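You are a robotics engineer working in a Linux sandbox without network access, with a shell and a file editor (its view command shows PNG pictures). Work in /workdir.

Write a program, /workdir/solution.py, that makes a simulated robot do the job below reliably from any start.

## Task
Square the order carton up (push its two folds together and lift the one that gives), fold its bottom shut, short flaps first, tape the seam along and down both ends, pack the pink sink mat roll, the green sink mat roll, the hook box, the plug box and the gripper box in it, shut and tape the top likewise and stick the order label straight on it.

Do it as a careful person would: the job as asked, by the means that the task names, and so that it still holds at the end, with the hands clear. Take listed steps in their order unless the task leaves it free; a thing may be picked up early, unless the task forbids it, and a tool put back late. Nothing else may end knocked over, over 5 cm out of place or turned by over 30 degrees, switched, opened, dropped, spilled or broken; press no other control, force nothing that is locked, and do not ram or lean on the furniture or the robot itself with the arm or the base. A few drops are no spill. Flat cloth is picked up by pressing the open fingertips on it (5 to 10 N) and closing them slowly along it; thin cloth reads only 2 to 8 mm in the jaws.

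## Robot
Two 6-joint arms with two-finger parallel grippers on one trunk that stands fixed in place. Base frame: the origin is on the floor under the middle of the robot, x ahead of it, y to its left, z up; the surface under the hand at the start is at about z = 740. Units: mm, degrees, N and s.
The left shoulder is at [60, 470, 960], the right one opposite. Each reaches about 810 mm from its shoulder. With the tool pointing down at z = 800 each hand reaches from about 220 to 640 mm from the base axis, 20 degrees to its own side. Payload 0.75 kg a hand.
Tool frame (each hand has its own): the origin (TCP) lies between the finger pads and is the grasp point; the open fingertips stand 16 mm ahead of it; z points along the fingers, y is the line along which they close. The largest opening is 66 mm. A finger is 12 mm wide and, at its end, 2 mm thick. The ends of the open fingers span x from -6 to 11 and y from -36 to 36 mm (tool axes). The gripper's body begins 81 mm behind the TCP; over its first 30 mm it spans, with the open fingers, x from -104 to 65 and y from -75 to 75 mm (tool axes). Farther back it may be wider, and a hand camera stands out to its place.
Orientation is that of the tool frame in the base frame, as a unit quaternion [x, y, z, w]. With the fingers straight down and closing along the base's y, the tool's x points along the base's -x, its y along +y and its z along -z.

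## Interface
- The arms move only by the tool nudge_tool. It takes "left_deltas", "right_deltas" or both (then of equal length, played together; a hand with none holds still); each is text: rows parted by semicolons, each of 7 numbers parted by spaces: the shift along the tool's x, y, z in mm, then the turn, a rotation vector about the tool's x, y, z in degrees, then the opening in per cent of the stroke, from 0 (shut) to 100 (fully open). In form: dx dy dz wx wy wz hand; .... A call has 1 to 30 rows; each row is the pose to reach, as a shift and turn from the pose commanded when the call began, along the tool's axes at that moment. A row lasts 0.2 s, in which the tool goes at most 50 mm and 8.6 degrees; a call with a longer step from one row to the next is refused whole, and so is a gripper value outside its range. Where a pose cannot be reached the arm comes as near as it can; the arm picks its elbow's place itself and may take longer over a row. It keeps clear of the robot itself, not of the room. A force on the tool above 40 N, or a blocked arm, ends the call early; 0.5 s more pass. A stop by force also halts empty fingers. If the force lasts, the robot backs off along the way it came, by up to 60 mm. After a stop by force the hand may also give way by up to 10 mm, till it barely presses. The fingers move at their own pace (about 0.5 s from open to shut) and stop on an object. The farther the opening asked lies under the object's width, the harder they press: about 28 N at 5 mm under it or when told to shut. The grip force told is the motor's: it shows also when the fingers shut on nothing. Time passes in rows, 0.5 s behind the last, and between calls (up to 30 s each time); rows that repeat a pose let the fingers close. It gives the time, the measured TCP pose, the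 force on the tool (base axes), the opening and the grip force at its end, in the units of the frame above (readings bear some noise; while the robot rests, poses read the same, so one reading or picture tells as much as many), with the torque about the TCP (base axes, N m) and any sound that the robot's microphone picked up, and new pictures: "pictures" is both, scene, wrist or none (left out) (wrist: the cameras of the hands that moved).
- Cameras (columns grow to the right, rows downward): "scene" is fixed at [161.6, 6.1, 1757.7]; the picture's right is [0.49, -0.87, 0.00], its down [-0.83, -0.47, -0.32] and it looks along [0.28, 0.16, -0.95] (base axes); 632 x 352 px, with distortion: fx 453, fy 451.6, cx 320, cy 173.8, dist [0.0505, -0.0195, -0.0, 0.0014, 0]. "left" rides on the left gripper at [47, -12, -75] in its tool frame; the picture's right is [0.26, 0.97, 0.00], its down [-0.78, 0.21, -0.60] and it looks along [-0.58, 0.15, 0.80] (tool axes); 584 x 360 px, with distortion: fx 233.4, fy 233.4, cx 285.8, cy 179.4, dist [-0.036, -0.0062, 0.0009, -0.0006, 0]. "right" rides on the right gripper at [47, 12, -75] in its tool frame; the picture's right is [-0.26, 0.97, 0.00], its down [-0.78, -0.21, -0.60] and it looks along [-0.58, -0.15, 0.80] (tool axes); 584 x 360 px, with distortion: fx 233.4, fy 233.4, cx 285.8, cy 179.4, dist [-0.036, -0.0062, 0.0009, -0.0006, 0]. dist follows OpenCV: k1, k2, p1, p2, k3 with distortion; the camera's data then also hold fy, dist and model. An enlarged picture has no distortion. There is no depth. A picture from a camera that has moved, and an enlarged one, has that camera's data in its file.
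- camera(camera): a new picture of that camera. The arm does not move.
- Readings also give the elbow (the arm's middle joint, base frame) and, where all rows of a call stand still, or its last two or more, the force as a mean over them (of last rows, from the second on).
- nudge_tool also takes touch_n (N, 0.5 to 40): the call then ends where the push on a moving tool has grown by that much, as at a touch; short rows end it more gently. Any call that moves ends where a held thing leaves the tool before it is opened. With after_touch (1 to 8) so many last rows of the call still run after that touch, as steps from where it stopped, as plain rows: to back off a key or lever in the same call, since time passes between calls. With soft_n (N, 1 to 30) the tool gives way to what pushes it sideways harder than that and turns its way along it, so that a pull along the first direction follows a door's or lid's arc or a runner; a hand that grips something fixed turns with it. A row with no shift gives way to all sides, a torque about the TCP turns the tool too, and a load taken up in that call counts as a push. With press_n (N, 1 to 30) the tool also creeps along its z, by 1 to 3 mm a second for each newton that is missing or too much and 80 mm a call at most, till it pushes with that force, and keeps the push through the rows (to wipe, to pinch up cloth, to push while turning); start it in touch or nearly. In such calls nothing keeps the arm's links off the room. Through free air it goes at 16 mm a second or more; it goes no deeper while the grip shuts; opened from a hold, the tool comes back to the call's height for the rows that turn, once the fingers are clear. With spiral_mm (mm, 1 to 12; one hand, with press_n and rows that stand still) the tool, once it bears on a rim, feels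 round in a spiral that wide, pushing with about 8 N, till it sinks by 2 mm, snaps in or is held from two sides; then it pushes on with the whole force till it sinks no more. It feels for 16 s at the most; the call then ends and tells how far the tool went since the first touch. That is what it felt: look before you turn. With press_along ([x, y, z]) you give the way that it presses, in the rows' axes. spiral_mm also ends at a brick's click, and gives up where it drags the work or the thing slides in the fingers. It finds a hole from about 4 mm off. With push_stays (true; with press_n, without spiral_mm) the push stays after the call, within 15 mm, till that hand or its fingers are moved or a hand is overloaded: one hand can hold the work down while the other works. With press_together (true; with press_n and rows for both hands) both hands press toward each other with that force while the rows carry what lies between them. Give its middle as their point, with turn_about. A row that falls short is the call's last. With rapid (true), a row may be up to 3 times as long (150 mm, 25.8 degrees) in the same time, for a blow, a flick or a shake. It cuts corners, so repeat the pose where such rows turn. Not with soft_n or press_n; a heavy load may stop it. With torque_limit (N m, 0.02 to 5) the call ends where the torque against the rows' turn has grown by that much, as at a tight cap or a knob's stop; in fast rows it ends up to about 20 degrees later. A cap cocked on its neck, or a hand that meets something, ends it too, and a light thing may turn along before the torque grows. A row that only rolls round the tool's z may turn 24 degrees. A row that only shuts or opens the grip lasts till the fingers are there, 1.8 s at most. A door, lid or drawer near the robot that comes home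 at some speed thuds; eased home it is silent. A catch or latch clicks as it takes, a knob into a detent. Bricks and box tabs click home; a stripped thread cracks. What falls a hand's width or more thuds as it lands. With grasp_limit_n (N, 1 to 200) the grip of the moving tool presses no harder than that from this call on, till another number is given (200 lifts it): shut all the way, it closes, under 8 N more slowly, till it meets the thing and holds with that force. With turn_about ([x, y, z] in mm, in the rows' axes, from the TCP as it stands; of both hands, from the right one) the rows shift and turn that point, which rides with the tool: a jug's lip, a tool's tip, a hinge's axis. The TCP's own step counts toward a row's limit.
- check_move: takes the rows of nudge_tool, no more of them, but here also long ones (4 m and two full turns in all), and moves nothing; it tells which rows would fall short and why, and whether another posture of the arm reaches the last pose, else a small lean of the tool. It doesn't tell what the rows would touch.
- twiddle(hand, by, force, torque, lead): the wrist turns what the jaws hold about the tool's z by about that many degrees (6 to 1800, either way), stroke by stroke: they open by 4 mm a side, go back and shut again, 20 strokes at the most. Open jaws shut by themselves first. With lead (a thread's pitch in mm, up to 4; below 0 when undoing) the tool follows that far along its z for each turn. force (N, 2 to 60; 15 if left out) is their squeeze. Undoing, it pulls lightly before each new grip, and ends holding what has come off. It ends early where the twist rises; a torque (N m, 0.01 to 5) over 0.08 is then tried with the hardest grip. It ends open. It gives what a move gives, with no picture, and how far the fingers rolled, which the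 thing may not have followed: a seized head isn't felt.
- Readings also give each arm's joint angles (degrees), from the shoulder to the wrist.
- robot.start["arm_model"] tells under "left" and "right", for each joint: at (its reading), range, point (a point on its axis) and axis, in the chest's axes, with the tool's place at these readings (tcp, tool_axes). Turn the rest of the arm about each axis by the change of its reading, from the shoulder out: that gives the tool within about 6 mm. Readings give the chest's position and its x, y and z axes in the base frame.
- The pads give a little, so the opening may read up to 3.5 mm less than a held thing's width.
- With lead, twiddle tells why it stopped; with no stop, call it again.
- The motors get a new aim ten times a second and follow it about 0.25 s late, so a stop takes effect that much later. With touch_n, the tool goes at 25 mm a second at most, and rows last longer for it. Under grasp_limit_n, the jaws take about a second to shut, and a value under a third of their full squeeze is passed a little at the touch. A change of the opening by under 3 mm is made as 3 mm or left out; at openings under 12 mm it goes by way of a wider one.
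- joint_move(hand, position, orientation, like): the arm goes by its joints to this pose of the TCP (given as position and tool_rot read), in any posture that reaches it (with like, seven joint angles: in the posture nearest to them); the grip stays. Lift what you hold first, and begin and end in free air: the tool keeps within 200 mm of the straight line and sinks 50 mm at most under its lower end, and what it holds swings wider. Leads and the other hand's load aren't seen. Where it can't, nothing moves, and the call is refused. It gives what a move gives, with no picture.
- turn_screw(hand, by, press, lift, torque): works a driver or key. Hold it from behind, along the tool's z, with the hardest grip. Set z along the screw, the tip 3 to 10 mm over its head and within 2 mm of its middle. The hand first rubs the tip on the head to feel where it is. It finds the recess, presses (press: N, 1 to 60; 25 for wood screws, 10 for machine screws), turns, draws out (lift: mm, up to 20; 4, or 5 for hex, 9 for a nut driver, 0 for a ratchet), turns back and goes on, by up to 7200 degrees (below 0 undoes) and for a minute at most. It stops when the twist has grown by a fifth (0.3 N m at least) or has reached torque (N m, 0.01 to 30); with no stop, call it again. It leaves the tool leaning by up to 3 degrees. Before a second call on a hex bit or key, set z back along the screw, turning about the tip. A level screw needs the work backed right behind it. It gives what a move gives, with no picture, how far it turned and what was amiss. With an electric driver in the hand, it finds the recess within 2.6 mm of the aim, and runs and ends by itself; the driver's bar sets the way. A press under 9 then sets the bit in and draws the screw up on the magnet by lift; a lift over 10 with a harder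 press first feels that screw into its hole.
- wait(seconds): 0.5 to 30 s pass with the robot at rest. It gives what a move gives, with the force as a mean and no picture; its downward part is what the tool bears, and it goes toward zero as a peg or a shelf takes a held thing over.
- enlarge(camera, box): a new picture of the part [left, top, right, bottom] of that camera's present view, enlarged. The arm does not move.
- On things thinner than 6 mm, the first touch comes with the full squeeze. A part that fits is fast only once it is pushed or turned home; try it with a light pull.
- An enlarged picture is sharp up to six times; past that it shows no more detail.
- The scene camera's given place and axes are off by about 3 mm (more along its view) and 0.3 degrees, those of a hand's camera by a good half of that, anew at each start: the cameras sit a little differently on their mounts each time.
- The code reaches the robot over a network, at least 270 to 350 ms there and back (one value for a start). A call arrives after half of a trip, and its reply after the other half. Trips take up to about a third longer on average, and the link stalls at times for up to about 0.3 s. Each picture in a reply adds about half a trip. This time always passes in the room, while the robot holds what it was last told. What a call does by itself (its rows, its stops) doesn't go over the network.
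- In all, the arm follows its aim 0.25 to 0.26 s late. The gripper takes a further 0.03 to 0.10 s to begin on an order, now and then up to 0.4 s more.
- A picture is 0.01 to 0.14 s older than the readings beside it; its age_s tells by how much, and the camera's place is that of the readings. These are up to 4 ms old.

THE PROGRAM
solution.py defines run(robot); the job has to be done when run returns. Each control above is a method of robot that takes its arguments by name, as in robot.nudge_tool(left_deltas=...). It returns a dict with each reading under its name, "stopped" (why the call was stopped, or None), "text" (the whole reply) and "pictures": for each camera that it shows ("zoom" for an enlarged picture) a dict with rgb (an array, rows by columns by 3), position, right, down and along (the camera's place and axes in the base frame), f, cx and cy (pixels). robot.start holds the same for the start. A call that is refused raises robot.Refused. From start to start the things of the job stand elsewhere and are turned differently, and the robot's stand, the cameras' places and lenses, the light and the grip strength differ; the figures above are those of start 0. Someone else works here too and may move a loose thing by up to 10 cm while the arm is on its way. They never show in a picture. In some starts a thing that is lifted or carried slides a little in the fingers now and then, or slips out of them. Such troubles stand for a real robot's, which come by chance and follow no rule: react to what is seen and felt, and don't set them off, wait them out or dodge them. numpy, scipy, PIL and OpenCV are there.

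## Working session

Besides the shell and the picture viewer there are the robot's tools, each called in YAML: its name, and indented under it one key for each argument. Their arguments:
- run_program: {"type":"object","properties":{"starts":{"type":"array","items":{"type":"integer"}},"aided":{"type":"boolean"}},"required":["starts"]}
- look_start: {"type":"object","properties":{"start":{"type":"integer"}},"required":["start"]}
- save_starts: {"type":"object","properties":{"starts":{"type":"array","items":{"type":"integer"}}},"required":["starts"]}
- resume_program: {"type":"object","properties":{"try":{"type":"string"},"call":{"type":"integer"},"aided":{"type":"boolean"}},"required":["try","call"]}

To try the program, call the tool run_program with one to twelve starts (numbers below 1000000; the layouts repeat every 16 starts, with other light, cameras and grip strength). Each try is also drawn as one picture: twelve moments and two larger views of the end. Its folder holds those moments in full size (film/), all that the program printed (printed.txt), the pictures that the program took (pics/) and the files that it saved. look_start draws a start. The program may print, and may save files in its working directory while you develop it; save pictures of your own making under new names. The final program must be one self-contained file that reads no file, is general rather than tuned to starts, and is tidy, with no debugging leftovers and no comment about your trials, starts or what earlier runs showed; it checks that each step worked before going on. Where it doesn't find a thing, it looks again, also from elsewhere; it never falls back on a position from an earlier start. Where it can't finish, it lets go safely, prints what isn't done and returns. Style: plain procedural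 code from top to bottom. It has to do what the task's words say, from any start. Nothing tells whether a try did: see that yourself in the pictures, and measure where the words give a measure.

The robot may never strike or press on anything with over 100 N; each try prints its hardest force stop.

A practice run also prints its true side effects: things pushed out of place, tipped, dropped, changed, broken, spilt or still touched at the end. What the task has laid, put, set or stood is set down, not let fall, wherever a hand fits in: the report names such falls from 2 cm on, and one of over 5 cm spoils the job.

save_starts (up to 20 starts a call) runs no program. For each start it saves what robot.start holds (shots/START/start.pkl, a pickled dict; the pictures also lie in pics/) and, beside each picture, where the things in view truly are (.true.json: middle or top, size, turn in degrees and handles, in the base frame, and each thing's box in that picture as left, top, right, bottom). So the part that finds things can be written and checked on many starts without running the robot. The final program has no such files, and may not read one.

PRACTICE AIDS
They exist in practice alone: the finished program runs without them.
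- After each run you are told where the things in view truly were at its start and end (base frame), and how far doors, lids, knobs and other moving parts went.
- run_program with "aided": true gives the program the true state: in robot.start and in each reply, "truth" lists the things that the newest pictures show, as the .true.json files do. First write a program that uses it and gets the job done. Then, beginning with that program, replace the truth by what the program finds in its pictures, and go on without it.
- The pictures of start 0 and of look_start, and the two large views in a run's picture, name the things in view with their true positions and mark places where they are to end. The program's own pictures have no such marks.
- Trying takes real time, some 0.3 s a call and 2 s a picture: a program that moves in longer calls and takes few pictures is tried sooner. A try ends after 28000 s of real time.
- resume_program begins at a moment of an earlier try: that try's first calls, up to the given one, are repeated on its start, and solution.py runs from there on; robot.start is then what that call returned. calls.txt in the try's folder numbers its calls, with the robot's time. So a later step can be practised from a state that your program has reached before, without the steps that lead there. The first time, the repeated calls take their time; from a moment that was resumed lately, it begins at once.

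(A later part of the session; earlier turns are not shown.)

View /workdir/runs/002_start1/pics/000_scene.png

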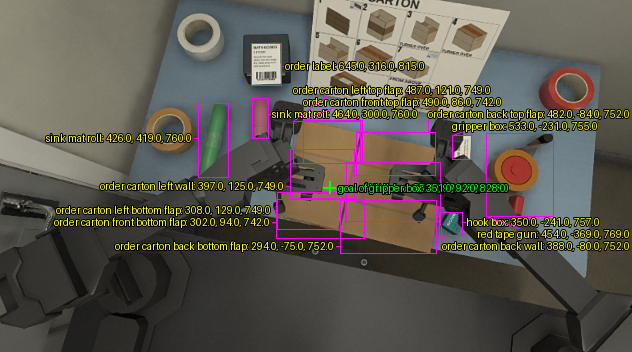

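```bash
cd /workdir; cat > /tmp/a.py <<'E'
import json,pickle,numpy as np
from PIL import Image
for i in range(16):
    seen={}
    for c in ['scene','left','right']:
        for t in json.load(open(f'shots/{i}/pics/000_{c}.true.json'))['things']:
            seen[(t['name'],tuple(t.get('centre',t.get('top'))))]=t
    print('==',i)
    for k,t in seen.items():
        if 'flap' in k[0]: continue
        print('  ',{a:b for a,b in t.items() if a not in('box','foot_top_z','moves','shut_open')})
    s=pickle.load(open(f'shots/{i}/start.pkl','rb'))
    p=s['pictures']['scene']; print('  cam',p['position'],p['along'],p['f'],p['rgb'].shape, s['chest position'], s['pictures']['left']['rgb'].shape, s['pictures']['left']['f'])
ims=[pickle.load(open(f'shots/{i}/start.pkl','rb'))['pictures']['scene']['rgb'] for i in range(16)]
for k in range(2):
    W=Image.new('RGB',(640*2,360*4))
    for j in range(8):
        W.paste(Image.fromarray(ims[k*8+j]),((j%2)*640,(j//2)*360))
    W.save(f'pics/all{k}.png')
E
python3 /tmp/a.py
```

```text
== 0
   {'name': 'sink mat roll', 'centre': [434.0, 317.0, 760.0], 'size': [200.0, 40.0, 40.0], 'yaw': -169.0, 'tilt': 0}
   {'name': 'order carton inside', 'top': [395.0, 120.0, 828.0], 'size': [228.0, 158.0], 'yaw': -90.0}
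   {'name': 'sink mat roll', 'centre': [459.0, 410.0, 760.0], 'size': [200.0, 40.0, 40.0], 'yaw': 176.0, 'tilt': 0}
   {'name': 'hook box', 'centre': [349.0, -274.0, 757.0], 'size': [80.0, 45.0, 35.0], 'yaw': 10.0, 'tilt': 0}
   {'name': 'plug box', 'centre': [463.0, -256.0, 757.0], 'size': [50.0, 50.0, 35.0], 'yaw': -83.0, 'tilt': 0}
   {'name': 'gripper box', 'centre': [543.0, -245.0, 755.0], 'size': [70.0, 40.0, 30.0], 'yaw': 88.0, 'tilt': 0}
   {'name': 'order label', 'centre': [657.0, 324.0, 815.0], 'size': [76.0, 114.0, 0.0], 'yaw': -77.0, 'tilt': 0}
   {'name': 'order carton left wall', 'centre': [440.0, 155.0, 749.0], 'axis': [-1.0, 0.0, 0.0], 'pivot': [440.0, 70.0, 750.0], 'now': 2.0}
   {'name': 'order carton back wall', 'centre': [440.0, -50.0, 752.0], 'axis': [-1.0, 0.0, 0.0], 'pivot': [440.0, -170.0, 750.0], 'now': 178.0}
   {'name': 'stock tape roll', 'centre': [430.0, 530.0, 764.0], 'size': [116.0, 116.0, 48.0], 'yaw': -90.0, 'tilt': 0}
  cam [ 161.6    6.1 1757.7] [ 0.2767  0.1561 -0.9482] 453.0 (352, 632, 3) [0.0, -0.0, 960.0] (360, 584, 3) 233.4
== 1
   {'name': 'sink mat roll', 'centre': [464.0, 300.0, 760.0], 'size': [200.0, 40.0, 40.0], 'yaw': -169.0, 'tilt': 0}
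   {'name': 'order carton inside', 'top': [351.0, 92.0, 828.0], 'size': [228.0, 158.0], 'yaw': -93.0}
   {'name': 'sink mat roll', 'centre': [426.0, 419.0, 760.0], 'size': [200.0, 40.0, 40.0], 'yaw': 2.0, 'tilt': 0}
   {'name': 'hook box', 'centre': [350.0, -241.0, 757.0], 'size': [80.0, 45.0, 35.0], 'yaw': -23.0, 'tilt': 0}
   {'name': 'plug box', 'centre': [447.0, -239.0, 757.0], 'size': [50.0, 50.0, 35.0], 'yaw': -1.0, 'tilt': 0}
   {'name': 'gripper box', 'centre': [533.0, -231.0, 755.0], 'size': [70.0, 40.0, 30.0], 'yaw': 5.0, 'tilt': 0}
   {'name': 'order label', 'centre': [645.0, 316.0, 815.0], 'size': [76.0, 114.0, 0.0], 'yaw': -77.0, 'tilt': 0}
   {'name': 'order carton back wall', 'centre': [388.0, -80.0, 752.0], 'axis': [-1.0, 0.04, 0.0], 'pivot': [383.0, -199.0, 750.0], 'now': 178.0}
   {'name': 'order carton left wall', 'centre': [397.0, 125.0, 749.0], 'axis': [-1.0, 0.04, 0.0], 'pivot': [394.0, 40.0, 750.0], 'now': 2.0}
   {'name': 'red tape gun', 'centre': [454.0, -369.0, 769.0], 'size': [307.0, 125.0, 58.0], 'yaw': -5.0, 'tilt': 0, 'handles': [[360.0, -378.0, 769.0]]}
  cam [ 205.1   89.3 1773.7] [ 0.1802  0.0349 -0.983 ] 392.7 (352, 632, 3) [-0.0, -0.1, 960.0] (360, 584, 3) 233.4
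== 2
   {'name': 'order carton', 'centre': [440.0, 120.0, 742.0], 'size': [240.0, 101.0, 4.0], 'yaw': -90.0, 'tilt': 0}
   {'name': 'sink mat roll', 'centre': [400.0, 328.0, 760.0], 'size': [200.0, 40.0, 40.0], 'yaw': 179.0, 'tilt': 0}
   {'name': 'order carton inside', 'top': [395.0, 120.0, 828.0], 'size': [228.0, 158.0], 'yaw': -90.0}
   {'name': 'sink mat roll', 'centre': [410.0, 385.0, 760.0], 'size': [200.0, 40.0, 40.0], 'yaw': 0.0, 'tilt': 0}
   {'name': 'hook box', 'centre': [345.0, -230.0, 757.0], 'size': [80.0, 45.0, 35.0], 'yaw': 0.0, 'tilt': 0}
   {'name': 'plug box', 'centre': [440.0, -230.0, 757.0], 'size': [50.0, 50.0, 35.0], 'yaw': 0.0, 'tilt': 0}
   {'name': 'gripper box', 'centre': [518.0, -221.0, 755.0], 'size': [70.0, 40.0, 30.0], 'yaw': 173.0, 'tilt': 0}
   {'name': 'order label', 'centre': [620.0, 330.0, 815.0], 'size': [76.0, 114.0, 0.0], 'yaw': -90.0, 'tilt': 0}
   {'name': 'order carton back wall', 'centre': [440.0, -50.0, 752.0], 'axis': [-1.0, 0.0, 0.0], 'pivot': [440.0, -170.0, 750.0], 'now': 178.0}
   {'name': 'order carton left wall', 'centre': [440.0, 155.0, 749.0], 'axis': [-1.0, 0.0, 0.0], 'pivot': [440.0, 70.0, 750.0], 'now': 2.0}
   {'name': 'stock tape roll', 'centre': [430.0, 530.0, 764.0], 'size': [116.0, 116.0, 48.0], 'yaw': -90.0, 'tilt': 0}
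   {'name': 'label feeder', 'centre': [646.0, 330.0, 777.0], 'size': [120.0, 118.0, 75.0], 'yaw': -90.0, 'tilt': 0}
  cam [ 221.5  -86.1 1745.1] [ 0.1845  0.2187 -0.9582] 411.5 (352, 632, 3) [0.0, -0.0, 960.0] (360, 584, 3) 233.4
== 3
   {'name': 'sink mat roll', 'centre': [410.0, 310.0, 760.0], 'size': [200.0, 40.0, 40.0], 'yaw': 0.0, 'tilt': 0}
   {'name': 'order carton inside', 'top': [395.0, 120.0, 828.0], 'size': [228.0, 158.0], 'yaw': -90.0}
   {'name': 'sink mat roll', 'centre': [410.0, 385.0, 760.0], 'size': [200.0, 40.0, 40.0], 'yaw': 0.0, 'tilt': 0}
   {'name': 'hook box', 'centre': [295.0, -224.0, 757.0], 'size': [80.0, 45.0, 35.0], 'yaw': 79.0, 'tilt': 0}
   {'name': 'plug box', 'centre': [440.0, -230.0, 757.0], 'size': [50.0, 50.0, 35.0], 'yaw': 0.0, 'tilt': 0}
   {'name': 'gripper box', 'centre': [561.0, -235.0, 755.0], 'size': [70.0, 40.0, 30.0], 'yaw': -12.0, 'tilt': 0}
   {'name': 'order label', 'centre': [620.0, 330.0, 815.0], 'size': [76.0, 114.0, 0.0], 'yaw': -90.0, 'tilt': 0}
   {'name': 'order carton back wall', 'centre': [440.0, -50.0, 752.0], 'axis': [-1.0, 0.0, 0.0], 'pivot': [440.0, -170.0, 750.0], 'now': 178.0}
   {'name': 'order carton left wall', 'centre': [440.0, 155.0, 749.0], 'axis': [-1.0, 0.0, 0.0], 'pivot': [440.0, 70.0, 750.0], 'now': 2.0}
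   {'name': 'red tape gun', 'centre': [458.0, -358.0, 769.0], 'size': [307.0, 125.0, 58.0], 'yaw': 5.0, 'tilt': 0, 'handles': [[367.0, -383.0, 769.0]]}
  cam [ 220.4   46.4 1764.9] [ 0.1981  0.0978 -0.9753] 436.6 (352, 632, 3) [0.0, -0.0, 960.1] (360, 584, 3) 233.4
== 4
   {'name': 'order carton', 'centre': [440.0, 120.0, 742.0], 'size': [240.0, 101.0, 4.0], 'yaw': -90.0, 'tilt': 0}
   {'name': 'sink mat roll', 'centre': [410.0, 310.0, 760.0], 'size': [200.0, 40.0, 40.0], 'yaw': 0.0, 'tilt': 0}
   {'name': 'order carton inside', 'top': [395.0, 120.0, 828.0], 'size': [228.0, 158.0], 'yaw': -90.0}
   {'name': 'sink mat roll', 'centre': [446.0, 405.0, 760.0], 'size': [200.0, 40.0, 40.0], 'yaw': 162.0, 'tilt': 0}
   {'name': 'hook box', 'centre': [345.0, -230.0, 757.0], 'size': [80.0, 45.0, 35.0], 'yaw': 0.0, 'tilt': 0}
   {'name': 'plug box', 'centre': [460.0, -238.0, 757.0], 'size': [50.0, 50.0, 35.0], 'yaw': 88.0, 'tilt': 0}
   {'name': 'gripper box', 'centre': [547.0, -227.0, 755.0], 'size': [70.0, 40.0, 30.0], 'yaw': -174.0, 'tilt': 0}
   {'name': 'order label', 'centre': [620.0, 330.0, 815.0], 'size': [76.0, 114.0, 0.0], 'yaw': -90.0, 'tilt': 0}
   {'name': 'order carton back wall', 'centre': [440.0, -50.0, 752.0], 'axis': [-1.0, 0.0, 0.0], 'pivot': [440.0, -170.0, 750.0], 'now': 178.0}
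   {'name': 'order carton left wall', 'centre': [440.0, 155.0, 749.0], 'axis': [-1.0, 0.0, 0.0], 'pivot': [440.0, 70.0, 750.0], 'now': 2.0}
   {'name': 'stock tape roll', 'centre': [430.0, 530.0, 764.0], 'size': [116.0, 116.0, 48.0], 'yaw': -90.0, 'tilt': 0}
  cam [ 106.4 -262.6 2032.3] [ 0.22    0.2721 -0.9368] 473.8 (352, 632, 3) [0.1, 0.0, 960.1] (360, 584, 3) 233.4
== 5
   {'name': 'sink mat roll', 'centre': [510.0, 293.0, 760.0], 'size': [200.0, 40.0, 40.0], 'yaw': -5.0, 'tilt': 0}
   {'name': 'order carton inside', 'top': [356.0, 105.0, 828.0], 'size': [228.0, 158.0], 'yaw': -85.0}
   {'name': 'sink mat roll', 'centre': [503.0, 373.0, 760.0], 'size': [200.0, 40.0, 40.0], 'yaw': 5.0, 'tilt': 0}
   {'name': 'hook box', 'centre': [347.0, -226.0, 757.0], 'size': [80.0, 45.0, 35.0], 'yaw': 8.0, 'tilt': 0}
   {'name': 'plug box', 'centre': [450.0, -229.0, 757.0], 'size': [50.0, 50.0, 35.0], 'yaw': 22.0, 'tilt': 0}
   {'name': 'gripper box', 'centre': [541.0, -266.0, 755.0], 'size': [70.0, 40.0, 30.0], 'yaw': 25.0, 'tilt': 0}
   {'name': 'order label', 'centre': [687.0, 328.0, 815.0], 'size': [76.0, 114.0, 0.0], 'yaw': -90.0, 'tilt': 0}
   {'name': 'order carton back wall', 'centre': [415.0, -60.0, 752.0], 'axis': [-1.0, -0.08, 0.0], 'pivot': [425.0, -180.0, 750.0], 'now': 178.0}
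   {'name': 'order carton left wall', 'centre': [398.0, 144.0, 749.0], 'axis': [-1.0, -0.08, 0.0], 'pivot': [405.0, 59.0, 750.0], 'now': 2.0}
   {'name': 'stock tape roll', 'centre': [430.0, 530.0, 764.0], 'size': [116.0, 116.0, 48.0], 'yaw': -90.0, 'tilt': 0}
  cam [  18.3   82.3 2111.1] [ 0.2897 -0.0031 -0.9571] 473.8 (352, 632, 3) [-0.0, -0.1, 960.0] (360, 584, 3) 233.4
== 6
   {'name': 'sink mat roll', 'centre': [372.0, 313.0, 760.0], 'size': [200.0, 40.0, 40.0], 'yaw': -173.0, 'tilt': 0}
   {'name': 'order carton inside', 'top': [395.0, 120.0, 828.0], 'size': [228.0, 158.0], 'yaw': -90.0}
   {'name': 'sink mat roll', 'centre': [410.0, 385.0, 760.0], 'size': [200.0, 40.0, 40.0], 'yaw': 0.0, 'tilt': 0}
   {'name': 'hook box', 'centre': [345.0, -230.0, 757.0], 'size': [80.0, 45.0, 35.0], 'yaw': 0.0, 'tilt': 0}
   {'name': 'plug box', 'centre': [440.0, -230.0, 757.0], 'size': [50.0, 50.0, 35.0], 'yaw': 0.0, 'tilt': 0}
   {'name': 'gripper box', 'centre': [530.0, -230.0, 755.0], 'size': [70.0, 40.0, 30.0], 'yaw': 0.0, 'tilt': 0}
   {'name': 'order label', 'centre': [620.0, 330.0, 815.0], 'size': [76.0, 114.0, 0.0], 'yaw': -90.0, 'tilt': 0}
   {'name': 'order carton left wall', 'centre': [440.0, 155.0, 749.0], 'axis': [-1.0, 0.0, 0.0], 'pivot': [440.0, 70.0, 750.0], 'now': 2.0}
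   {'name': 'order carton back wall', 'centre': [440.0, -50.0, 752.0], 'axis': [-1.0, 0.0, 0.0], 'pivot': [440.0, -170.0, 750.0], 'now': 178.0}
   {'name': 'label feeder', 'centre': [646.0, 330.0, 777.0], 'size': [120.0, 118.0, 75.0], 'yaw': -90.0, 'tilt': 0}
  cam [  66.2   63.3 2081.6] [ 0.2727  0.0496 -0.9608] 473.8 (352, 632, 3) [-0.1, -0.2, 959.9] (360, 584, 3) 233.4
== 7
   {'name': 'sink mat roll', 'centre': [410.0, 310.0, 760.0], 'size': [200.0, 40.0, 40.0], 'yaw': 0.0, 'tilt': 0}
   {'name': 'order carton inside', 'top': [395.0, 120.0, 828.0], 'size': [228.0, 158.0], 'yaw': -90.0}
   {'name': 'sink mat roll', 'centre': [363.0, 403.0, 760.0], 'size': [200.0, 40.0, 40.0], 'yaw': -174.0, 'tilt': 0}
   {'name': 'hook box', 'centre': [345.0, -230.0, 757.0], 'size': [80.0, 45.0, 35.0], 'yaw': 0.0, 'tilt': 0}
   {'name': 'plug box', 'centre': [440.0, -230.0, 757.0], 'size': [50.0, 50.0, 35.0], 'yaw': 0.0, 'tilt': 0}
   {'name': 'gripper box', 'centre': [530.0, -230.0, 755.0], 'size': [70.0, 40.0, 30.0], 'yaw': 0.0, 'tilt': 0}
   {'name': 'order label', 'centre': [620.0, 330.0, 815.0], 'size': [76.0, 114.0, 0.0], 'yaw': -90.0, 'tilt': 0}
   {'name': 'order carton left wall', 'centre': [440.0, 155.0, 749.0], 'axis': [-1.0, 0.0, 0.0], 'pivot': [440.0, 70.0, 750.0], 'now': 2.0}
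   {'name': 'order carton back wall', 'centre': [440.0, -50.0, 752.0], 'axis': [-1.0, 0.0, 0.0], 'pivot': [440.0, -170.0, 750.0], 'now': 178.0}
   {'name': 'label feeder', 'centre': [646.0, 330.0, 777.0], 'size': [120.0, 118.0, 75.0], 'yaw': -90.0, 'tilt': 0}
  cam [ 134.2  229.9 1752.8] [ 0.2455 -0.1062 -0.9636] 329.5 (352, 632, 3) [-0.1, -0.0, 960.1] (360, 584, 3) 233.4
== 8
   {'name': 'sink mat roll', 'centre': [447.0, 309.0, 760.0], 'size': [200.0, 40.0, 40.0], 'yaw': 1.0, 'tilt': 0}
   {'name': 'order carton inside', 'top': [395.0, 120.0, 828.0], 'size': [228.0, 158.0], 'yaw': -90.0}
   {'name': 'sink mat roll', 'centre': [457.0, 407.0, 760.0], 'size': [200.0, 40.0, 40.0], 'yaw': 16.0, 'tilt': 0}
   {'name': 'hook box', 'centre': [345.0, -230.0, 757.0], 'size': [80.0, 45.0, 35.0], 'yaw': 0.0, 'tilt': 0}
   {'name': 'plug box', 'centre': [440.0, -230.0, 757.0], 'size': [50.0, 50.0, 35.0], 'yaw': 0.0, 'tilt': 0}
   {'name': 'gripper box', 'centre': [530.0, -230.0, 755.0], 'size': [70.0, 40.0, 30.0], 'yaw': 0.0, 'tilt': 0}
   {'name': 'order label', 'centre': [620.0, 330.0, 815.0], 'size': [76.0, 114.0, 0.0], 'yaw': -90.0, 'tilt': 0}
   {'name': 'order carton left wall', 'centre': [440.0, 155.0, 749.0], 'axis': [-1.0, 0.0, 0.0], 'pivot': [440.0, 70.0, 750.0], 'now': 2.0}
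   {'name': 'order carton back wall', 'centre': [440.0, -50.0, 752.0], 'axis': [-1.0, 0.0, 0.0], 'pivot': [440.0, -170.0, 750.0], 'now': 178.0}
   {'name': 'label feeder', 'centre': [646.0, 330.0, 777.0], 'size': [120.0, 118.0, 75.0], 'yaw': -90.0, 'tilt': 0}
  cam [  34.1   28.5 2064.7] [ 0.3054  0.0882 -0.9481] 473.8 (352, 632, 3) [0.1, -0.1, 960.1] (360, 584, 3) 233.4
== 9
   {'name': 'sink mat roll', 'centre': [410.0, 310.0, 760.0], 'size': [200.0, 40.0, 40.0], 'yaw': 0.0, 'tilt': 0}
   {'name': 'order carton inside', 'top': [395.0, 120.0, 828.0], 'size': [228.0, 158.0], 'yaw': -90.0}
   {'name': 'sink mat roll', 'centre': [410.0, 385.0, 760.0], 'size': [200.0, 40.0, 40.0], 'yaw': 0.0, 'tilt': 0}
   {'name': 'hook box', 'centre': [323.0, -220.0, 757.0], 'size': [80.0, 45.0, 35.0], 'yaw': -175.0, 'tilt': 0}
   {'name': 'plug box', 'centre': [440.0, -230.0, 757.0], 'size': [50.0, 50.0, 35.0], 'yaw': 0.0, 'tilt': 0}
   {'name': 'gripper box', 'centre': [530.0, -230.0, 755.0], 'size': [70.0, 40.0, 30.0], 'yaw': 0.0, 'tilt': 0}
   {'name': 'order label', 'centre': [620.0, 330.0, 815.0], 'size': [76.0, 114.0, 0.0], 'yaw': -90.0, 'tilt': 0}
   {'name': 'order carton left wall', 'centre': [440.0, 155.0, 749.0], 'axis': [-1.0, 0.0, 0.0], 'pivot': [440.0, 70.0, 750.0], 'now': 2.0}
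   {'name': 'order carton back wall', 'centre': [440.0, -50.0, 752.0], 'axis': [-1.0, 0.0, 0.0], 'pivot': [440.0, -170.0, 750.0], 'now': 178.0}
  cam [ 236.    71.9 1763.7] [ 0.1657  0.0498 -0.9849] 419.3 (352, 632, 3) [0.1, -0.0, 960.0] (360, 584, 3) 233.4
== 10
   {'name': 'order carton', 'centre': [437.0, 93.0, 742.0], 'size': [240.0, 101.0, 4.0], 'yaw': -95.0, 'tilt': 0}
   {'name': 'sink mat roll', 'centre': [448.0, 290.0, 760.0], 'size': [200.0, 40.0, 40.0], 'yaw': -10.0, 'tilt': 0}
   {'name': 'order carton inside', 'top': [393.0, 97.0, 828.0], 'size': [228.0, 158.0], 'yaw': -95.0}
   {'name': 'sink mat roll', 'centre': [461.0, 385.0, 760.0], 'size': [200.0, 40.0, 40.0], 'yaw': 14.0, 'tilt': 0}
   {'name': 'hook box', 'centre': [349.0, -243.0, 757.0], 'size': [80.0, 45.0, 35.0], 'yaw': -4.0, 'tilt': 0}
   {'name': 'plug box', 'centre': [450.0, -241.0, 757.0], 'size': [50.0, 50.0, 35.0], 'yaw': -7.0, 'tilt': 0}
   {'name': 'gripper box', 'centre': [528.0, -228.0, 755.0], 'size': [70.0, 40.0, 30.0], 'yaw': 0.0, 'tilt': 0}
   {'name': 'order label', 'centre': [642.0, 360.0, 815.0], 'size': [76.0, 114.0, 0.0], 'yaw': -96.0, 'tilt': 0}
   {'name': 'order carton left wall', 'centre': [440.0, 128.0, 749.0], 'axis': [-1.0, 0.08, 0.0], 'pivot': [433.0, 43.0, 750.0], 'now': 2.0}
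   {'name': 'order carton back wall', 'centre': [424.0, -76.0, 752.0], 'axis': [-1.0, 0.08, 0.0], 'pivot': [414.0, -196.0, 750.0], 'now': 178.0}
   {'name': 'stock tape roll', 'centre': [430.0, 530.0, 764.0], 'size': [116.0, 116.0, 48.0], 'yaw': -90.0, 'tilt': 0}
  cam [  70.4  -49.8 2100.5] [ 0.289   0.1436 -0.9465] 473.8 (352, 632, 3) [-0.0, 0.1, 960.0] (360, 584, 3) 233.4
== 11
   {'name': 'sink mat roll', 'centre': [519.0, 307.0, 760.0], 'size': [200.0, 40.0, 40.0], 'yaw': -176.0, 'tilt': 0}
   {'name': 'order carton inside', 'top': [412.0, 128.0, 828.0], 'size': [228.0, 158.0], 'yaw': -99.0}
   {'name': 'sink mat roll', 'centre': [452.0, 393.0, 760.0], 'size': [200.0, 40.0, 40.0], 'yaw': -2.0, 'tilt': 0}
   {'name': 'hook box', 'centre': [375.0, -235.0, 757.0], 'size': [80.0, 45.0, 35.0], 'yaw': -18.0, 'tilt': 0}
   {'name': 'plug box', 'centre': [500.0, -243.0, 757.0], 'size': [50.0, 50.0, 35.0], 'yaw': 11.0, 'tilt': 0}
   {'name': 'gripper box', 'centre': [581.0, -220.0, 755.0], 'size': [70.0, 40.0, 30.0], 'yaw': -1.0, 'tilt': 0}
   {'name': 'order label', 'centre': [717.0, 344.0, 815.0], 'size': [76.0, 114.0, 0.0], 'yaw': -72.0, 'tilt': 0}
   {'name': 'order carton back wall', 'centre': [430.0, -47.0, 752.0], 'axis': [-0.99, 0.16, 0.0], 'pivot': [411.0, -166.0, 750.0], 'now': 178.0}
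   {'name': 'order carton left wall', 'centre': [462.0, 155.0, 749.0], 'axis': [-0.99, 0.16, 0.0], 'pivot': [448.0, 71.0, 750.0], 'now': 2.0}
   {'name': 'red tape gun', 'centre': [536.0, -372.0, 769.0], 'size': [307.0, 125.0, 58.0], 'yaw': 5.0, 'tilt': 0, 'handles': [[444.0, -397.0, 769.0]]}
  cam [ 229.9 -167.2 1764.9] [ 0.235   0.2441 -0.9408] 375.2 (352, 632, 3) [-0.0, -0.1, 959.9] (360, 584, 3) 233.4
== 12
   {'name': 'sink mat roll', 'centre': [410.0, 310.0, 760.0], 'size': [200.0, 40.0, 40.0], 'yaw': 0.0, 'tilt': 0}
   {'name': 'order carton inside', 'top': [395.0, 120.0, 828.0], 'size': [228.0, 158.0], 'yaw': -90.0}
   {'name': 'sink mat roll', 'centre': [410.0, 385.0, 760.0], 'size': [200.0, 40.0, 40.0], 'yaw': 0.0, 'tilt': 0}
   {'name': 'hook box', 'centre': [345.0, -230.0, 757.0], 'size': [80.0, 45.0, 35.0], 'yaw': 0.0, 'tilt': 0}
   {'name': 'plug box', 'centre': [440.0, -230.0, 757.0], 'size': [50.0, 50.0, 35.0], 'yaw': 0.0, 'tilt': 0}
   {'name': 'gripper box', 'centre': [530.0, -230.0, 755.0], 'size': [70.0, 40.0, 30.0], 'yaw': 0.0, 'tilt': 0}
   {'name': 'order label', 'centre': [620.0, 330.0, 815.0], 'size': [76.0, 114.0, 0.0], 'yaw': -90.0, 'tilt': 0}
   {'name': 'order carton left wall', 'centre': [440.0, 155.0, 749.0], 'axis': [-1.0, 0.0, 0.0], 'pivot': [440.0, 70.0, 750.0], 'now': 2.0}
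   {'name': 'order carton back wall', 'centre': [440.0, -50.0, 752.0], 'axis': [-1.0, 0.0, 0.0], 'pivot': [440.0, -170.0, 750.0], 'now': 178.0}
   {'name': 'stock tape roll', 'centre': [430.0, 530.0, 764.0], 'size': [116.0, 116.0, 48.0], 'yaw': -90.0, 'tilt': 0}
  cam [ 230.3  -60.  1751.7] [ 0.1649  0.1853 -0.9687] 377.8 (352, 632, 3) [-0.0, -0.0, 960.1] (360, 584, 3) 233.4
== 13
   {'name': 'sink mat roll', 'centre': [410.0, 310.0, 760.0], 'size': [200.0, 40.0, 40.0], 'yaw': 0.0, 'tilt': 0}
   {'name': 'order carton inside', 'top': [395.0, 120.0, 828.0], 'size': [228.0, 158.0], 'yaw': -90.0}
   {'name': 'sink mat roll', 'centre': [410.0, 385.0, 760.0], 'size': [200.0, 40.0, 40.0], 'yaw': 0.0, 'tilt': 0}
   {'name': 'hook box', 'centre': [345.0, -230.0, 757.0], 'size': [80.0, 45.0, 35.0], 'yaw': 0.0, 'tilt': 0}
   {'name': 'plug box', 'centre': [440.0, -230.0, 757.0], 'size': [50.0, 50.0, 35.0], 'yaw': 0.0, 'tilt': 0}
   {'name': 'gripper box', 'centre': [530.0, -230.0, 755.0], 'size': [70.0, 40.0, 30.0], 'yaw': 0.0, 'tilt': 0}
   {'name': 'order label', 'centre': [620.0, 330.0, 815.0], 'size': [76.0, 114.0, 0.0], 'yaw': -90.0, 'tilt': 0}
   {'name': 'order carton back wall', 'centre': [440.0, -50.0, 752.0], 'axis': [-1.0, 0.0, 0.0], 'pivot': [440.0, -170.0, 750.0], 'now': 178.0}
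   {'name': 'order carton left wall', 'centre': [440.0, 155.0, 749.0], 'axis': [-1.0, 0.0, 0.0], 'pivot': [440.0, 70.0, 750.0], 'now': 2.0}
   {'name': 'red tape gun', 'centre': [459.0, -358.0, 769.0], 'size': [307.0, 125.0, 58.0], 'yaw': 5.0, 'tilt': 0, 'handles': [[367.0, -383.0, 769.0]]}
  cam [ 241.3 -187.7 1723. ] [ 0.1454  0.274  -0.9507] 381.0 (352, 632, 3) [0.1, 0.0, 960.0] (360, 584, 3) 233.4
== 14
   {'name': 'sink mat roll', 'centre': [410.0, 310.0, 760.0], 'size': [200.0, 40.0, 40.0], 'yaw': 0.0, 'tilt': 0}
   {'name': 'order carton inside', 'top': [395.0, 120.0, 828.0], 'size': [228.0, 158.0], 'yaw': -90.0}
   {'name': 'sink mat roll', 'centre': [410.0, 385.0, 760.0], 'size': [200.0, 40.0, 40.0], 'yaw': 0.0, 'tilt': 0}
   {'name': 'hook box', 'centre': [345.0, -230.0, 757.0], 'size': [80.0, 45.0, 35.0], 'yaw': 0.0, 'tilt': 0}
   {'name': 'plug box', 'centre': [440.0, -230.0, 757.0], 'size': [50.0, 50.0, 35.0], 'yaw': 0.0, 'tilt': 0}
   {'name': 'gripper box', 'centre': [530.0, -230.0, 755.0], 'size': [70.0, 40.0, 30.0], 'yaw': 0.0, 'tilt': 0}
   {'name': 'order label', 'centre': [620.0, 330.0, 815.0], 'size': [76.0, 114.0, 0.0], 'yaw': -90.0, 'tilt': 0}
   {'name': 'order carton left wall', 'centre': [440.0, 155.0, 749.0], 'axis': [-1.0, 0.0, 0.0], 'pivot': [440.0, 70.0, 750.0], 'now': 2.0}
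   {'name': 'order carton back wall', 'centre': [440.0, -50.0, 752.0], 'axis': [-1.0, 0.0, 0.0], 'pivot': [440.0, -170.0, 750.0], 'now': 178.0}
   {'name': 'label feeder', 'centre': [646.0, 330.0, 777.0], 'size': [120.0, 118.0, 75.0], 'yaw': -90.0, 'tilt': 0}
  cam [ 218.9   23.5 1758.5] [ 0.2057  0.1261 -0.9704] 435.1 (352, 632, 3) [-0.2, 0.0, 960.0] (360, 584, 3) 233.4
== 15
   {'name': 'sink mat roll', 'centre': [410.0, 310.0, 760.0], 'size': [200.0, 40.0, 40.0], 'yaw': 0.0, 'tilt': 0}
   {'name': 'order carton inside', 'top': [395.0, 120.0, 828.0], 'size': [228.0, 158.0], 'yaw': -90.0}
   {'name': 'sink mat roll', 'centre': [410.0, 385.0, 760.0], 'size': [200.0, 40.0, 40.0], 'yaw': 0.0, 'tilt': 0}
   {'name': 'hook box', 'centre': [345.0, -230.0, 757.0], 'size': [80.0, 45.0, 35.0], 'yaw': 0.0, 'tilt': 0}
   {'name': 'plug box', 'centre': [440.0, -230.0, 757.0], 'size': [50.0, 50.0, 35.0], 'yaw': 0.0, 'tilt': 0}
   {'name': 'gripper box', 'centre': [530.0, -230.0, 755.0], 'size': [70.0, 40.0, 30.0], 'yaw': 0.0, 'tilt': 0}
   {'name': 'order label', 'centre': [620.0, 330.0, 815.0], 'size': [76.0, 114.0, 0.0], 'yaw': -90.0, 'tilt': 0}
   {'name': 'order carton left wall', 'centre': [440.0, 155.0, 749.0], 'axis': [-1.0, 0.0, 0.0], 'pivot': [440.0, 70.0, 750.0], 'now': 2.0}
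   {'name': 'order carton back wall', 'centre': [440.0, -50.0, 752.0], 'axis': [-1.0, 0.0, 0.0], 'pivot': [440.0, -170.0, 750.0], 'now': 178.0}
   {'name': 'label feeder', 'centre': [646.0, 330.0, 777.0], 'size': [120.0, 118.0, 75.0], 'yaw': -90.0, 'tilt': 0}
  cam [  85.3   73.  2087.1] [ 0.2553  0.0394 -0.966 ] 473.8 (352, 632, 3) [0.1, -0.1, 960.0] (360, 584, 3) 233.4
```

View /workdir/pics/all0.png

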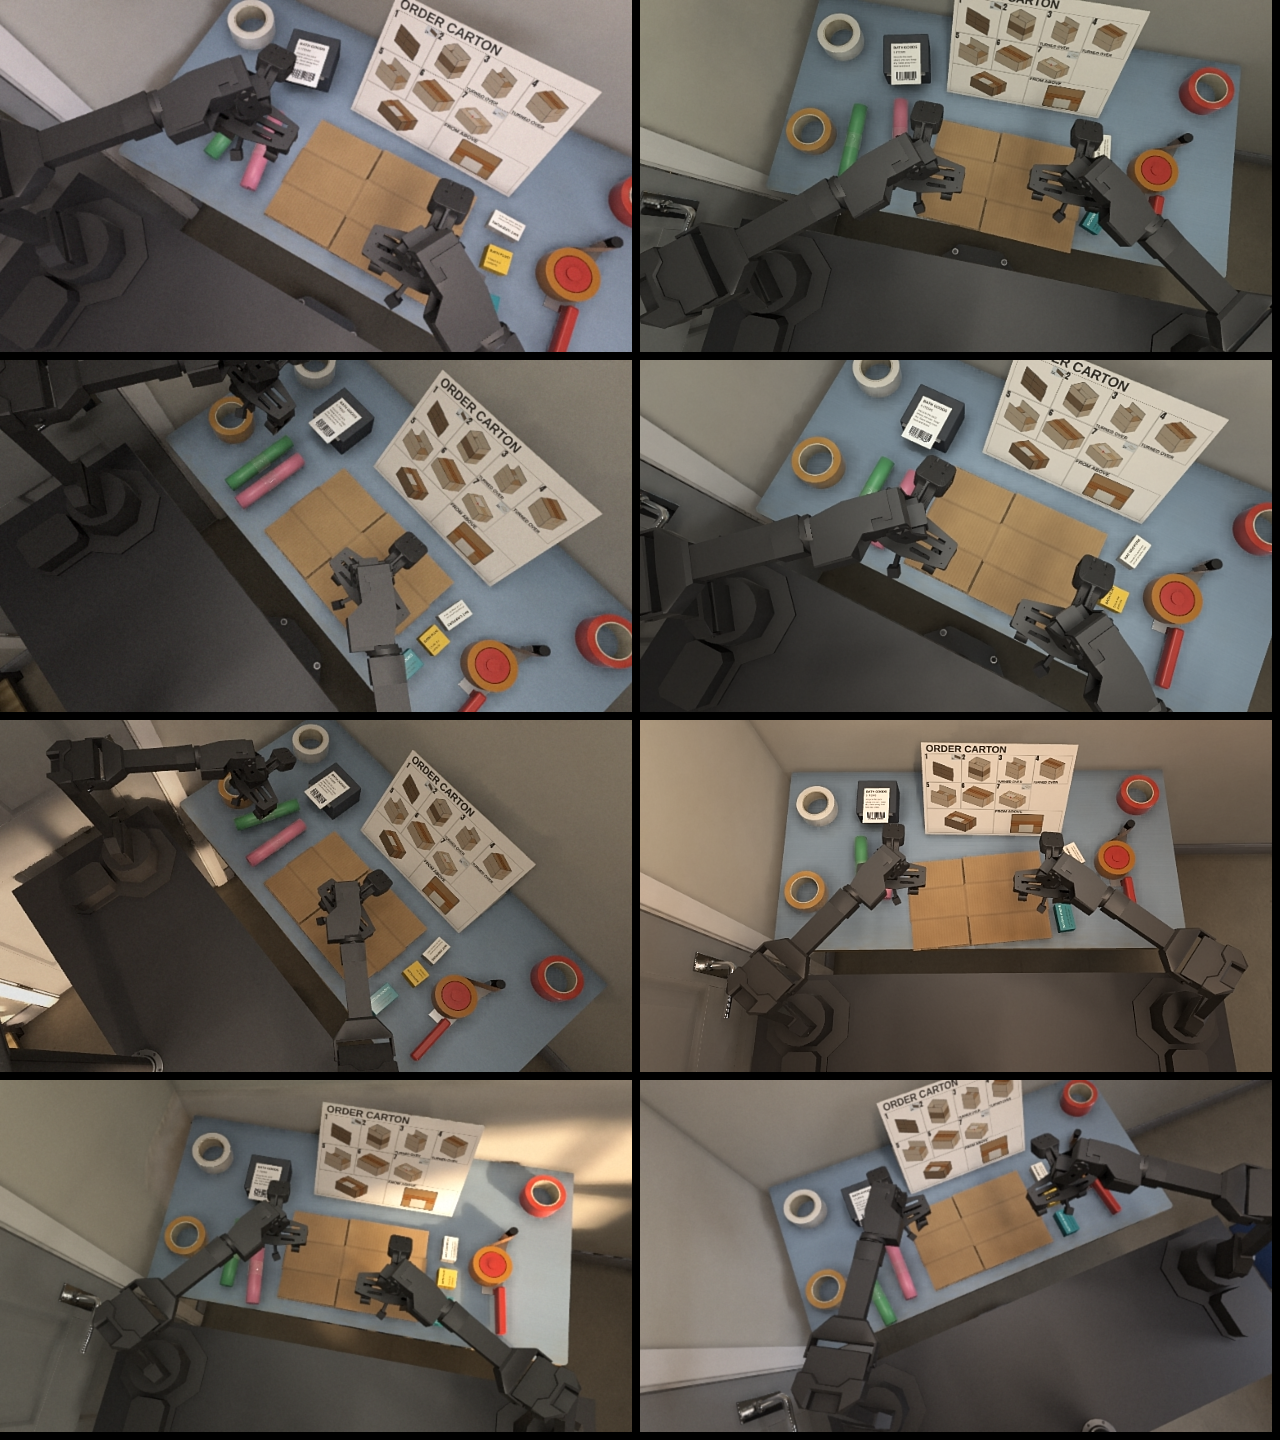

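View /workdir/pics/all1.png

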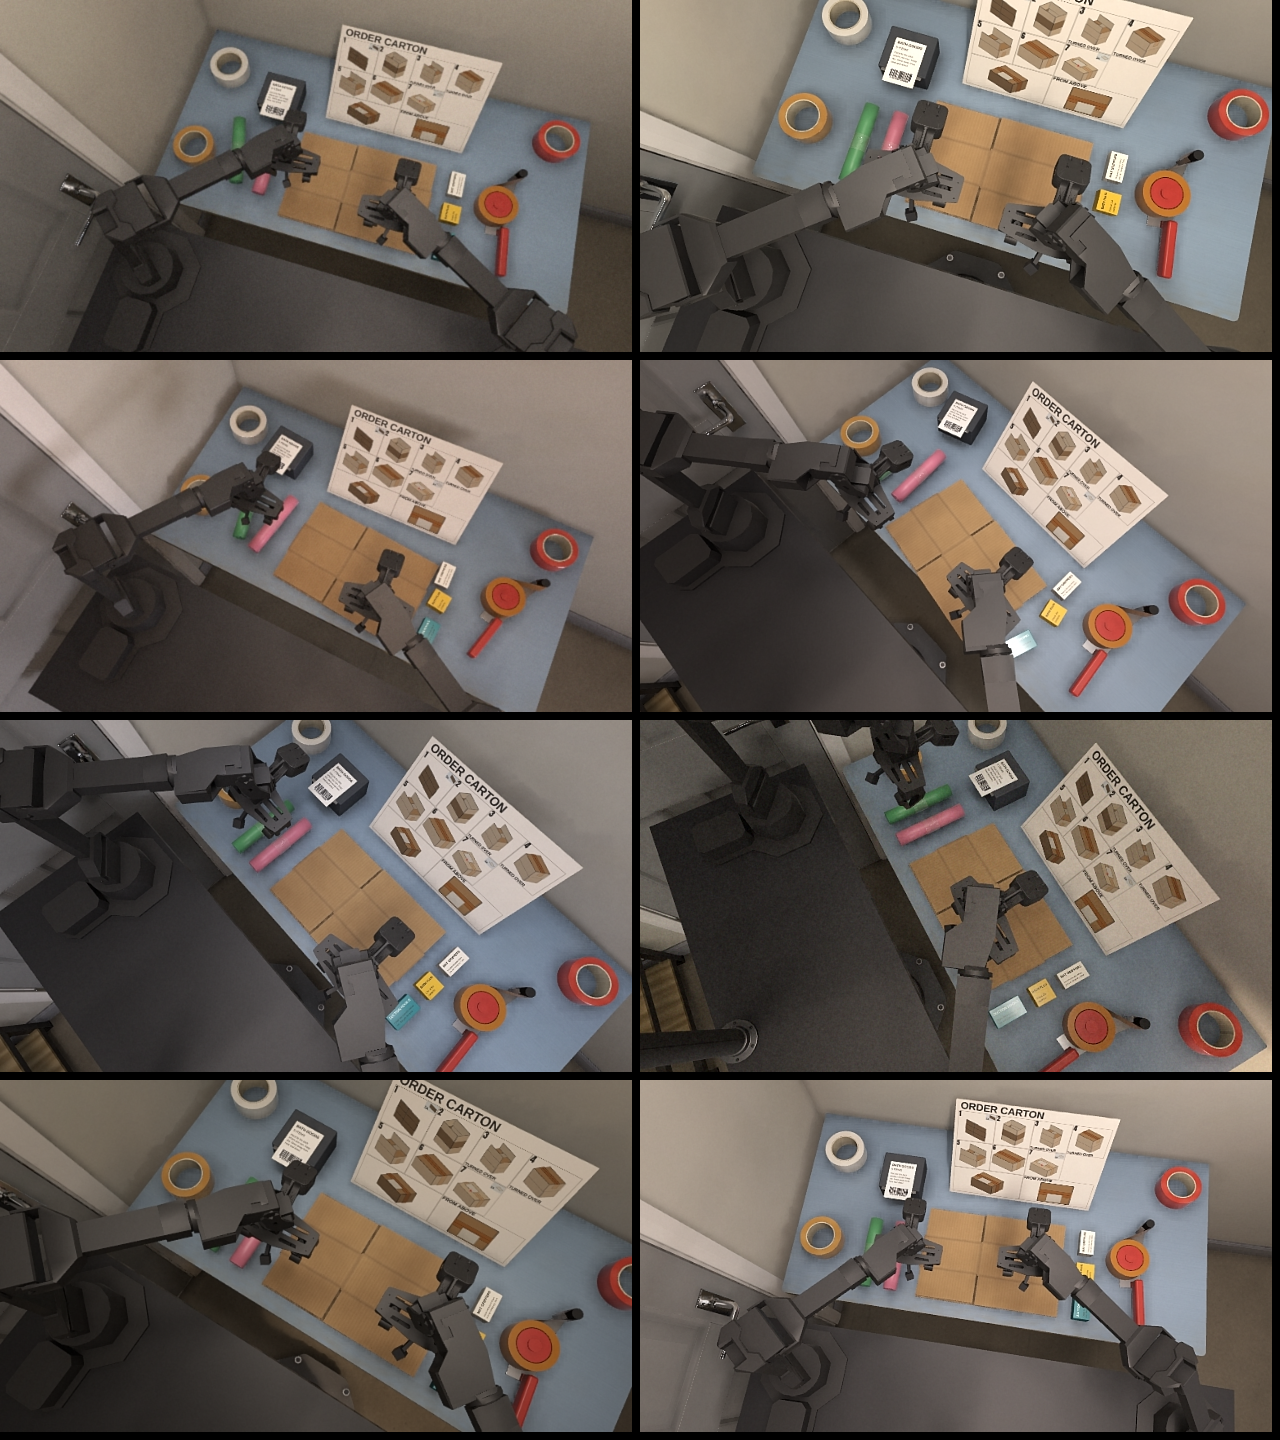

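```bash
cd /workdir; cat > solution.py <<'E'
import numpy as np, json
from PIL import Image
from scipy.spatial.transform import Rotation as Rot
def px(p,X):
    d=np.array(X,float)-p['position']; z=d@p['along']
    return np.array([p['cx']+p['f']*(d@p['right'])/z, p['cy']+p['f']*(d@p['down'])/z])
def run(robot):
    s=robot.start
    print(json.dumps(s.get('truth'))[:3000])
    r=robot.joint_move(hand='left',position=[250,560,1100],orientation=[0,1,0,0]); print(r['text'])
    r=robot.joint_move(hand='right',position=[250,-600,1100],orientation=[0,1,0,0]); print(r['text'])
    r=robot.camera(camera='scene'); p=r['pictures']['scene']
    print(r.keys())
    for X,w in [([700,0,850],130),([700,100,900],55),([700,-100,900],55),([680,100,800],55),([680,-100,800],55),([460,-360,770],75),([640,330,810],45),([440,0,750],110),([440,-230,770],55)]:
        c=px(p,X)
        try:
            r=robot.enlarge(camera='scene',box=[int(max(0,c[0]-w)),int(max(0,c[1]-w*.7)),int(c[0]+w),int(min(351,c[1]+w*.7))]); print(r['text'][-300:], {k:(v if k!='rgb' else v.shape) for k,v in r['pictures']['zoom'].items()})
        except robot.Refused as e: print(e)
E
```

```text
(no output)
```

run_program:
  starts: [15]
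  aided: true

```text
start 15: the program ran to its end; ended at 10 s after 12 calls; force stops 0; side effects: none; picture: runs/003_start15/film.png
truly, at the start (base frame, mm): sink mat roll middle [410.0, 310.0, 760.0], turned 0.0 degrees; order carton inside top [395.0, 120.0, 828.0], turned -90.0 degrees; sink mat roll middle [410.0, 385.0, 760.0], turned 0.0 degrees; hook box middle [345.0, -230.0, 757.0], turned 0.0 degrees; plug box middle [440.0, -230.0, 757.0], turned 0.0 degrees; gripper box middle [530.0, -230.0, 755.0], turned 0.0 degrees; order label middle [620.0, 330.0, 815.0], turned -90.0 degrees; order carton left bottom flap middle [350.0, 155.0, 749.0], turned to 0.0 degrees (shut 90.0, open 0.0); order carton back bottom flap middle [346.0, -50.0, 752.0], turned to 0.0 degrees (shut 90.0, open 0.0); order carton left wall middle [440.0, 155.0, 749.0], turned to 2.0 degrees (shut 90.0, open 0.0); order carton front bottom flap middle [346.0, 120.0, 742.0], turned to 0.0 degrees (shut 90.0, open 0.0); order carton back wall middle [440.0, -50.0, 752.0], turned to 178.0 degrees (shut 90.0, open 0.0); order carton left top flap middle [530.0, 155.0, 749.0], turned to 0.0 degrees (shut 90.0, open 0.0); order carton back top flap middle [534.0, -50.0, 752.0], turned to 0.0 degrees (shut 90.0, open 0.0); order carton front top flap middle [534.0, 120.0, 742.0], turned to 0.0 degrees (shut 90.0, open 0.0); label feeder middle [646.0, 330.0, 777.0], turned -90.0 degrees
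truly, at the end (base frame, mm): sink mat roll middle [410.0, 310.0, 760.0], turned 0.0 degrees; order carton inside top [395.0, 120.0, 828.0], turned -90.0 degrees; sink mat roll middle [410.0, 385.0, 760.0], turned 0.0 degrees; hook box middle [345.0, -230.0, 757.0], turned 0.0 degrees; plug box middle [440.0, -230.0, 757.0], turned 0.0 degrees; gripper box middle [530.0, -230.0, 755.0], turned 0.0 degrees; order label middle [620.0, 330.0, 815.0], turned -90.0 degrees; door lever middle [139.0, 672.0, 1021.0], turned to -0.0 degrees (shut 0.0, open 40.0); stock tape roll middle [430.0, 530.0, 764.0], turned -90.0 degrees; door middle [-150.0, 672.0, 999.0], turned to 0.0 degrees (shut 0.0, open 100.0)
truly, parts that move: order carton left bottom flap turns from 90 (shut) to 0 (open) degrees: 0 at the start, 0 to 0 on the way, 0 at the end; order carton back bottom flap turns from 90 (shut) to 0 (open) degrees: 0 at the start, 0 to 0 on the way, 0 at the end; order carton left wall turns from 90 (shut) to 0 (open) degrees: 2 at the start, 2 to 2 on the way, 2 at the end; order carton front bottom flap turns from 90 (shut) to 0 (open) degrees: 0 at the start, 0 to 0 on the way, 0 at the end; order carton back wall turns from 90 (shut) to 0 (open) degrees: 178 at the start, 178 to 178 on the way, 178 at the end; order carton left top flap turns from 90 (shut) to 0 (open) degrees: 0 at the start, 0 to 0 on the way, 0 at the end; order carton back top flap turns from 90 (shut) to 0 (open) degrees: 0 at the start, 0 to 0 on the way, 0 at the end; order carton front top flap turns from 90 (shut) to 0 (open) degrees: 0 at the start, 0 to 0 on the way, 0 at the end
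: 960.3, 'cx': 200.0, 'cy': 350.7, 'age_s': 0.103, 'rgb': (351, 632, 3)}
4.57 times; it has an f, cx and cy of its own {'position': array([  85.3,   73. , 2087.1]), 'right': array([ 0.1525, -0.9883,  0.    ]), 'down': array([-0.9548, -0.1473, -0.2584]), 'along': array([ 0.2553,  0.0394, -0.966 ]), 'f': 2166.3, 'cx': 206.7, 'cy': 647.3, 'age_s': 0.077, 'rgb': (351, 632, 3)}
4.56 times; it has an f, cx and cy of its own {'position': array([  85.3,   73. , 2087.1]), 'right': array([ 0.1525, -0.9883,  0.    ]), 'down': array([-0.9548, -0.1473, -0.2584]), 'along': array([ 0.2553,  0.0394, -0.966 ]), 'f': 2161.7, 'cx': -119.2, 'cy': 600.2, 'age_s': 0.061, 'rgb': (351, 632, 3)}
4.56 times; it has an f, cx and cy of its own {'position': array([  85.3,   73. , 2087.1]), 'right': array([ 0.1525, -0.9883,  0.    ]), 'down': array([-0.9548, -0.1473, -0.2584]), 'along': array([ 0.2553,  0.0394, -0.966 ]), 'f': 2161.7, 'cx': 220.5, 'cy': 546.3, 'age_s': 0.115, 'rgb': (351, 632, 3)}
4.56 times; it has an f, cx and cy of its own {'position': array([  85.3,   73. , 2087.1]), 'right': array([ 0.1525, -0.9883,  0.    ]), 'down': array([-0.9548, -0.1473, -0.2584]), 'along': array([ 0.2553,  0.0394, -0.966 ]), 'f': 2159.4, 'cx': -87.4, 'cy': 504.9, 'age_s': 0.109, 'rgb': (351, 632, 3)}
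3.35 times; it has an f, cx and cy of its own {'position': array([  85.3,   73. , 2087.1]), 'right': array([ 0.1525, -0.9883,  0.    ]), 'down': array([-0.9548, -0.1473, -0.2584]), 'along': array([ 0.2553,  0.0394, -0.966 ]), 'f': 1585.6, 'cx': -246.8, 'cy': 122.9, 'age_s': 0.114, 'rgb': (351, 632, 3)}
5.57 times; it has an f, cx and cy of its own {'position': array([  85.3,   73. , 2087.1]), 'right': array([ 0.1525, -0.9883,  0.    ]), 'down': array([-0.9548, -0.1473, -0.2584]), 'along': array([ 0.2553,  0.0394, -0.966 ]), 'f': 2639.9, 'cx': 638.4, 'cy': 628.5, 'age_s': 0.088, 'rgb': (351, 632, 3)}
2.28 times; it has an f, cx and cy of its own {'position': array([  85.3,   73. , 2087.1]), 'right': array([ 0.1525, -0.9883,  0.    ]), 'down': array([-0.9548, -0.1473, -0.2584]), 'along': array([ 0.2553,  0.0394, -0.966 ]), 'f': 1079.1, 'cx': 219.1, 'cy': 163.6, 'age_s': 0.082, 'rgb': (351, 632, 3)}
4.56 times; it has an f, cx and cy of its own {'position': array([  85.3,   73. , 2087.1]), 'right': array([ 0.1525, -0.9883,  0.    ]), 'down': array([-0.9548, -0.1473, -0.2584]), 'along': array([ 0.2553,  0.0394, -0.966 ]), 'f': 2159.4, 'cx': -241.0, 'cy': 104.0, 'age_s': 0.096, 'rgb': (351, 632, 3)}
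```

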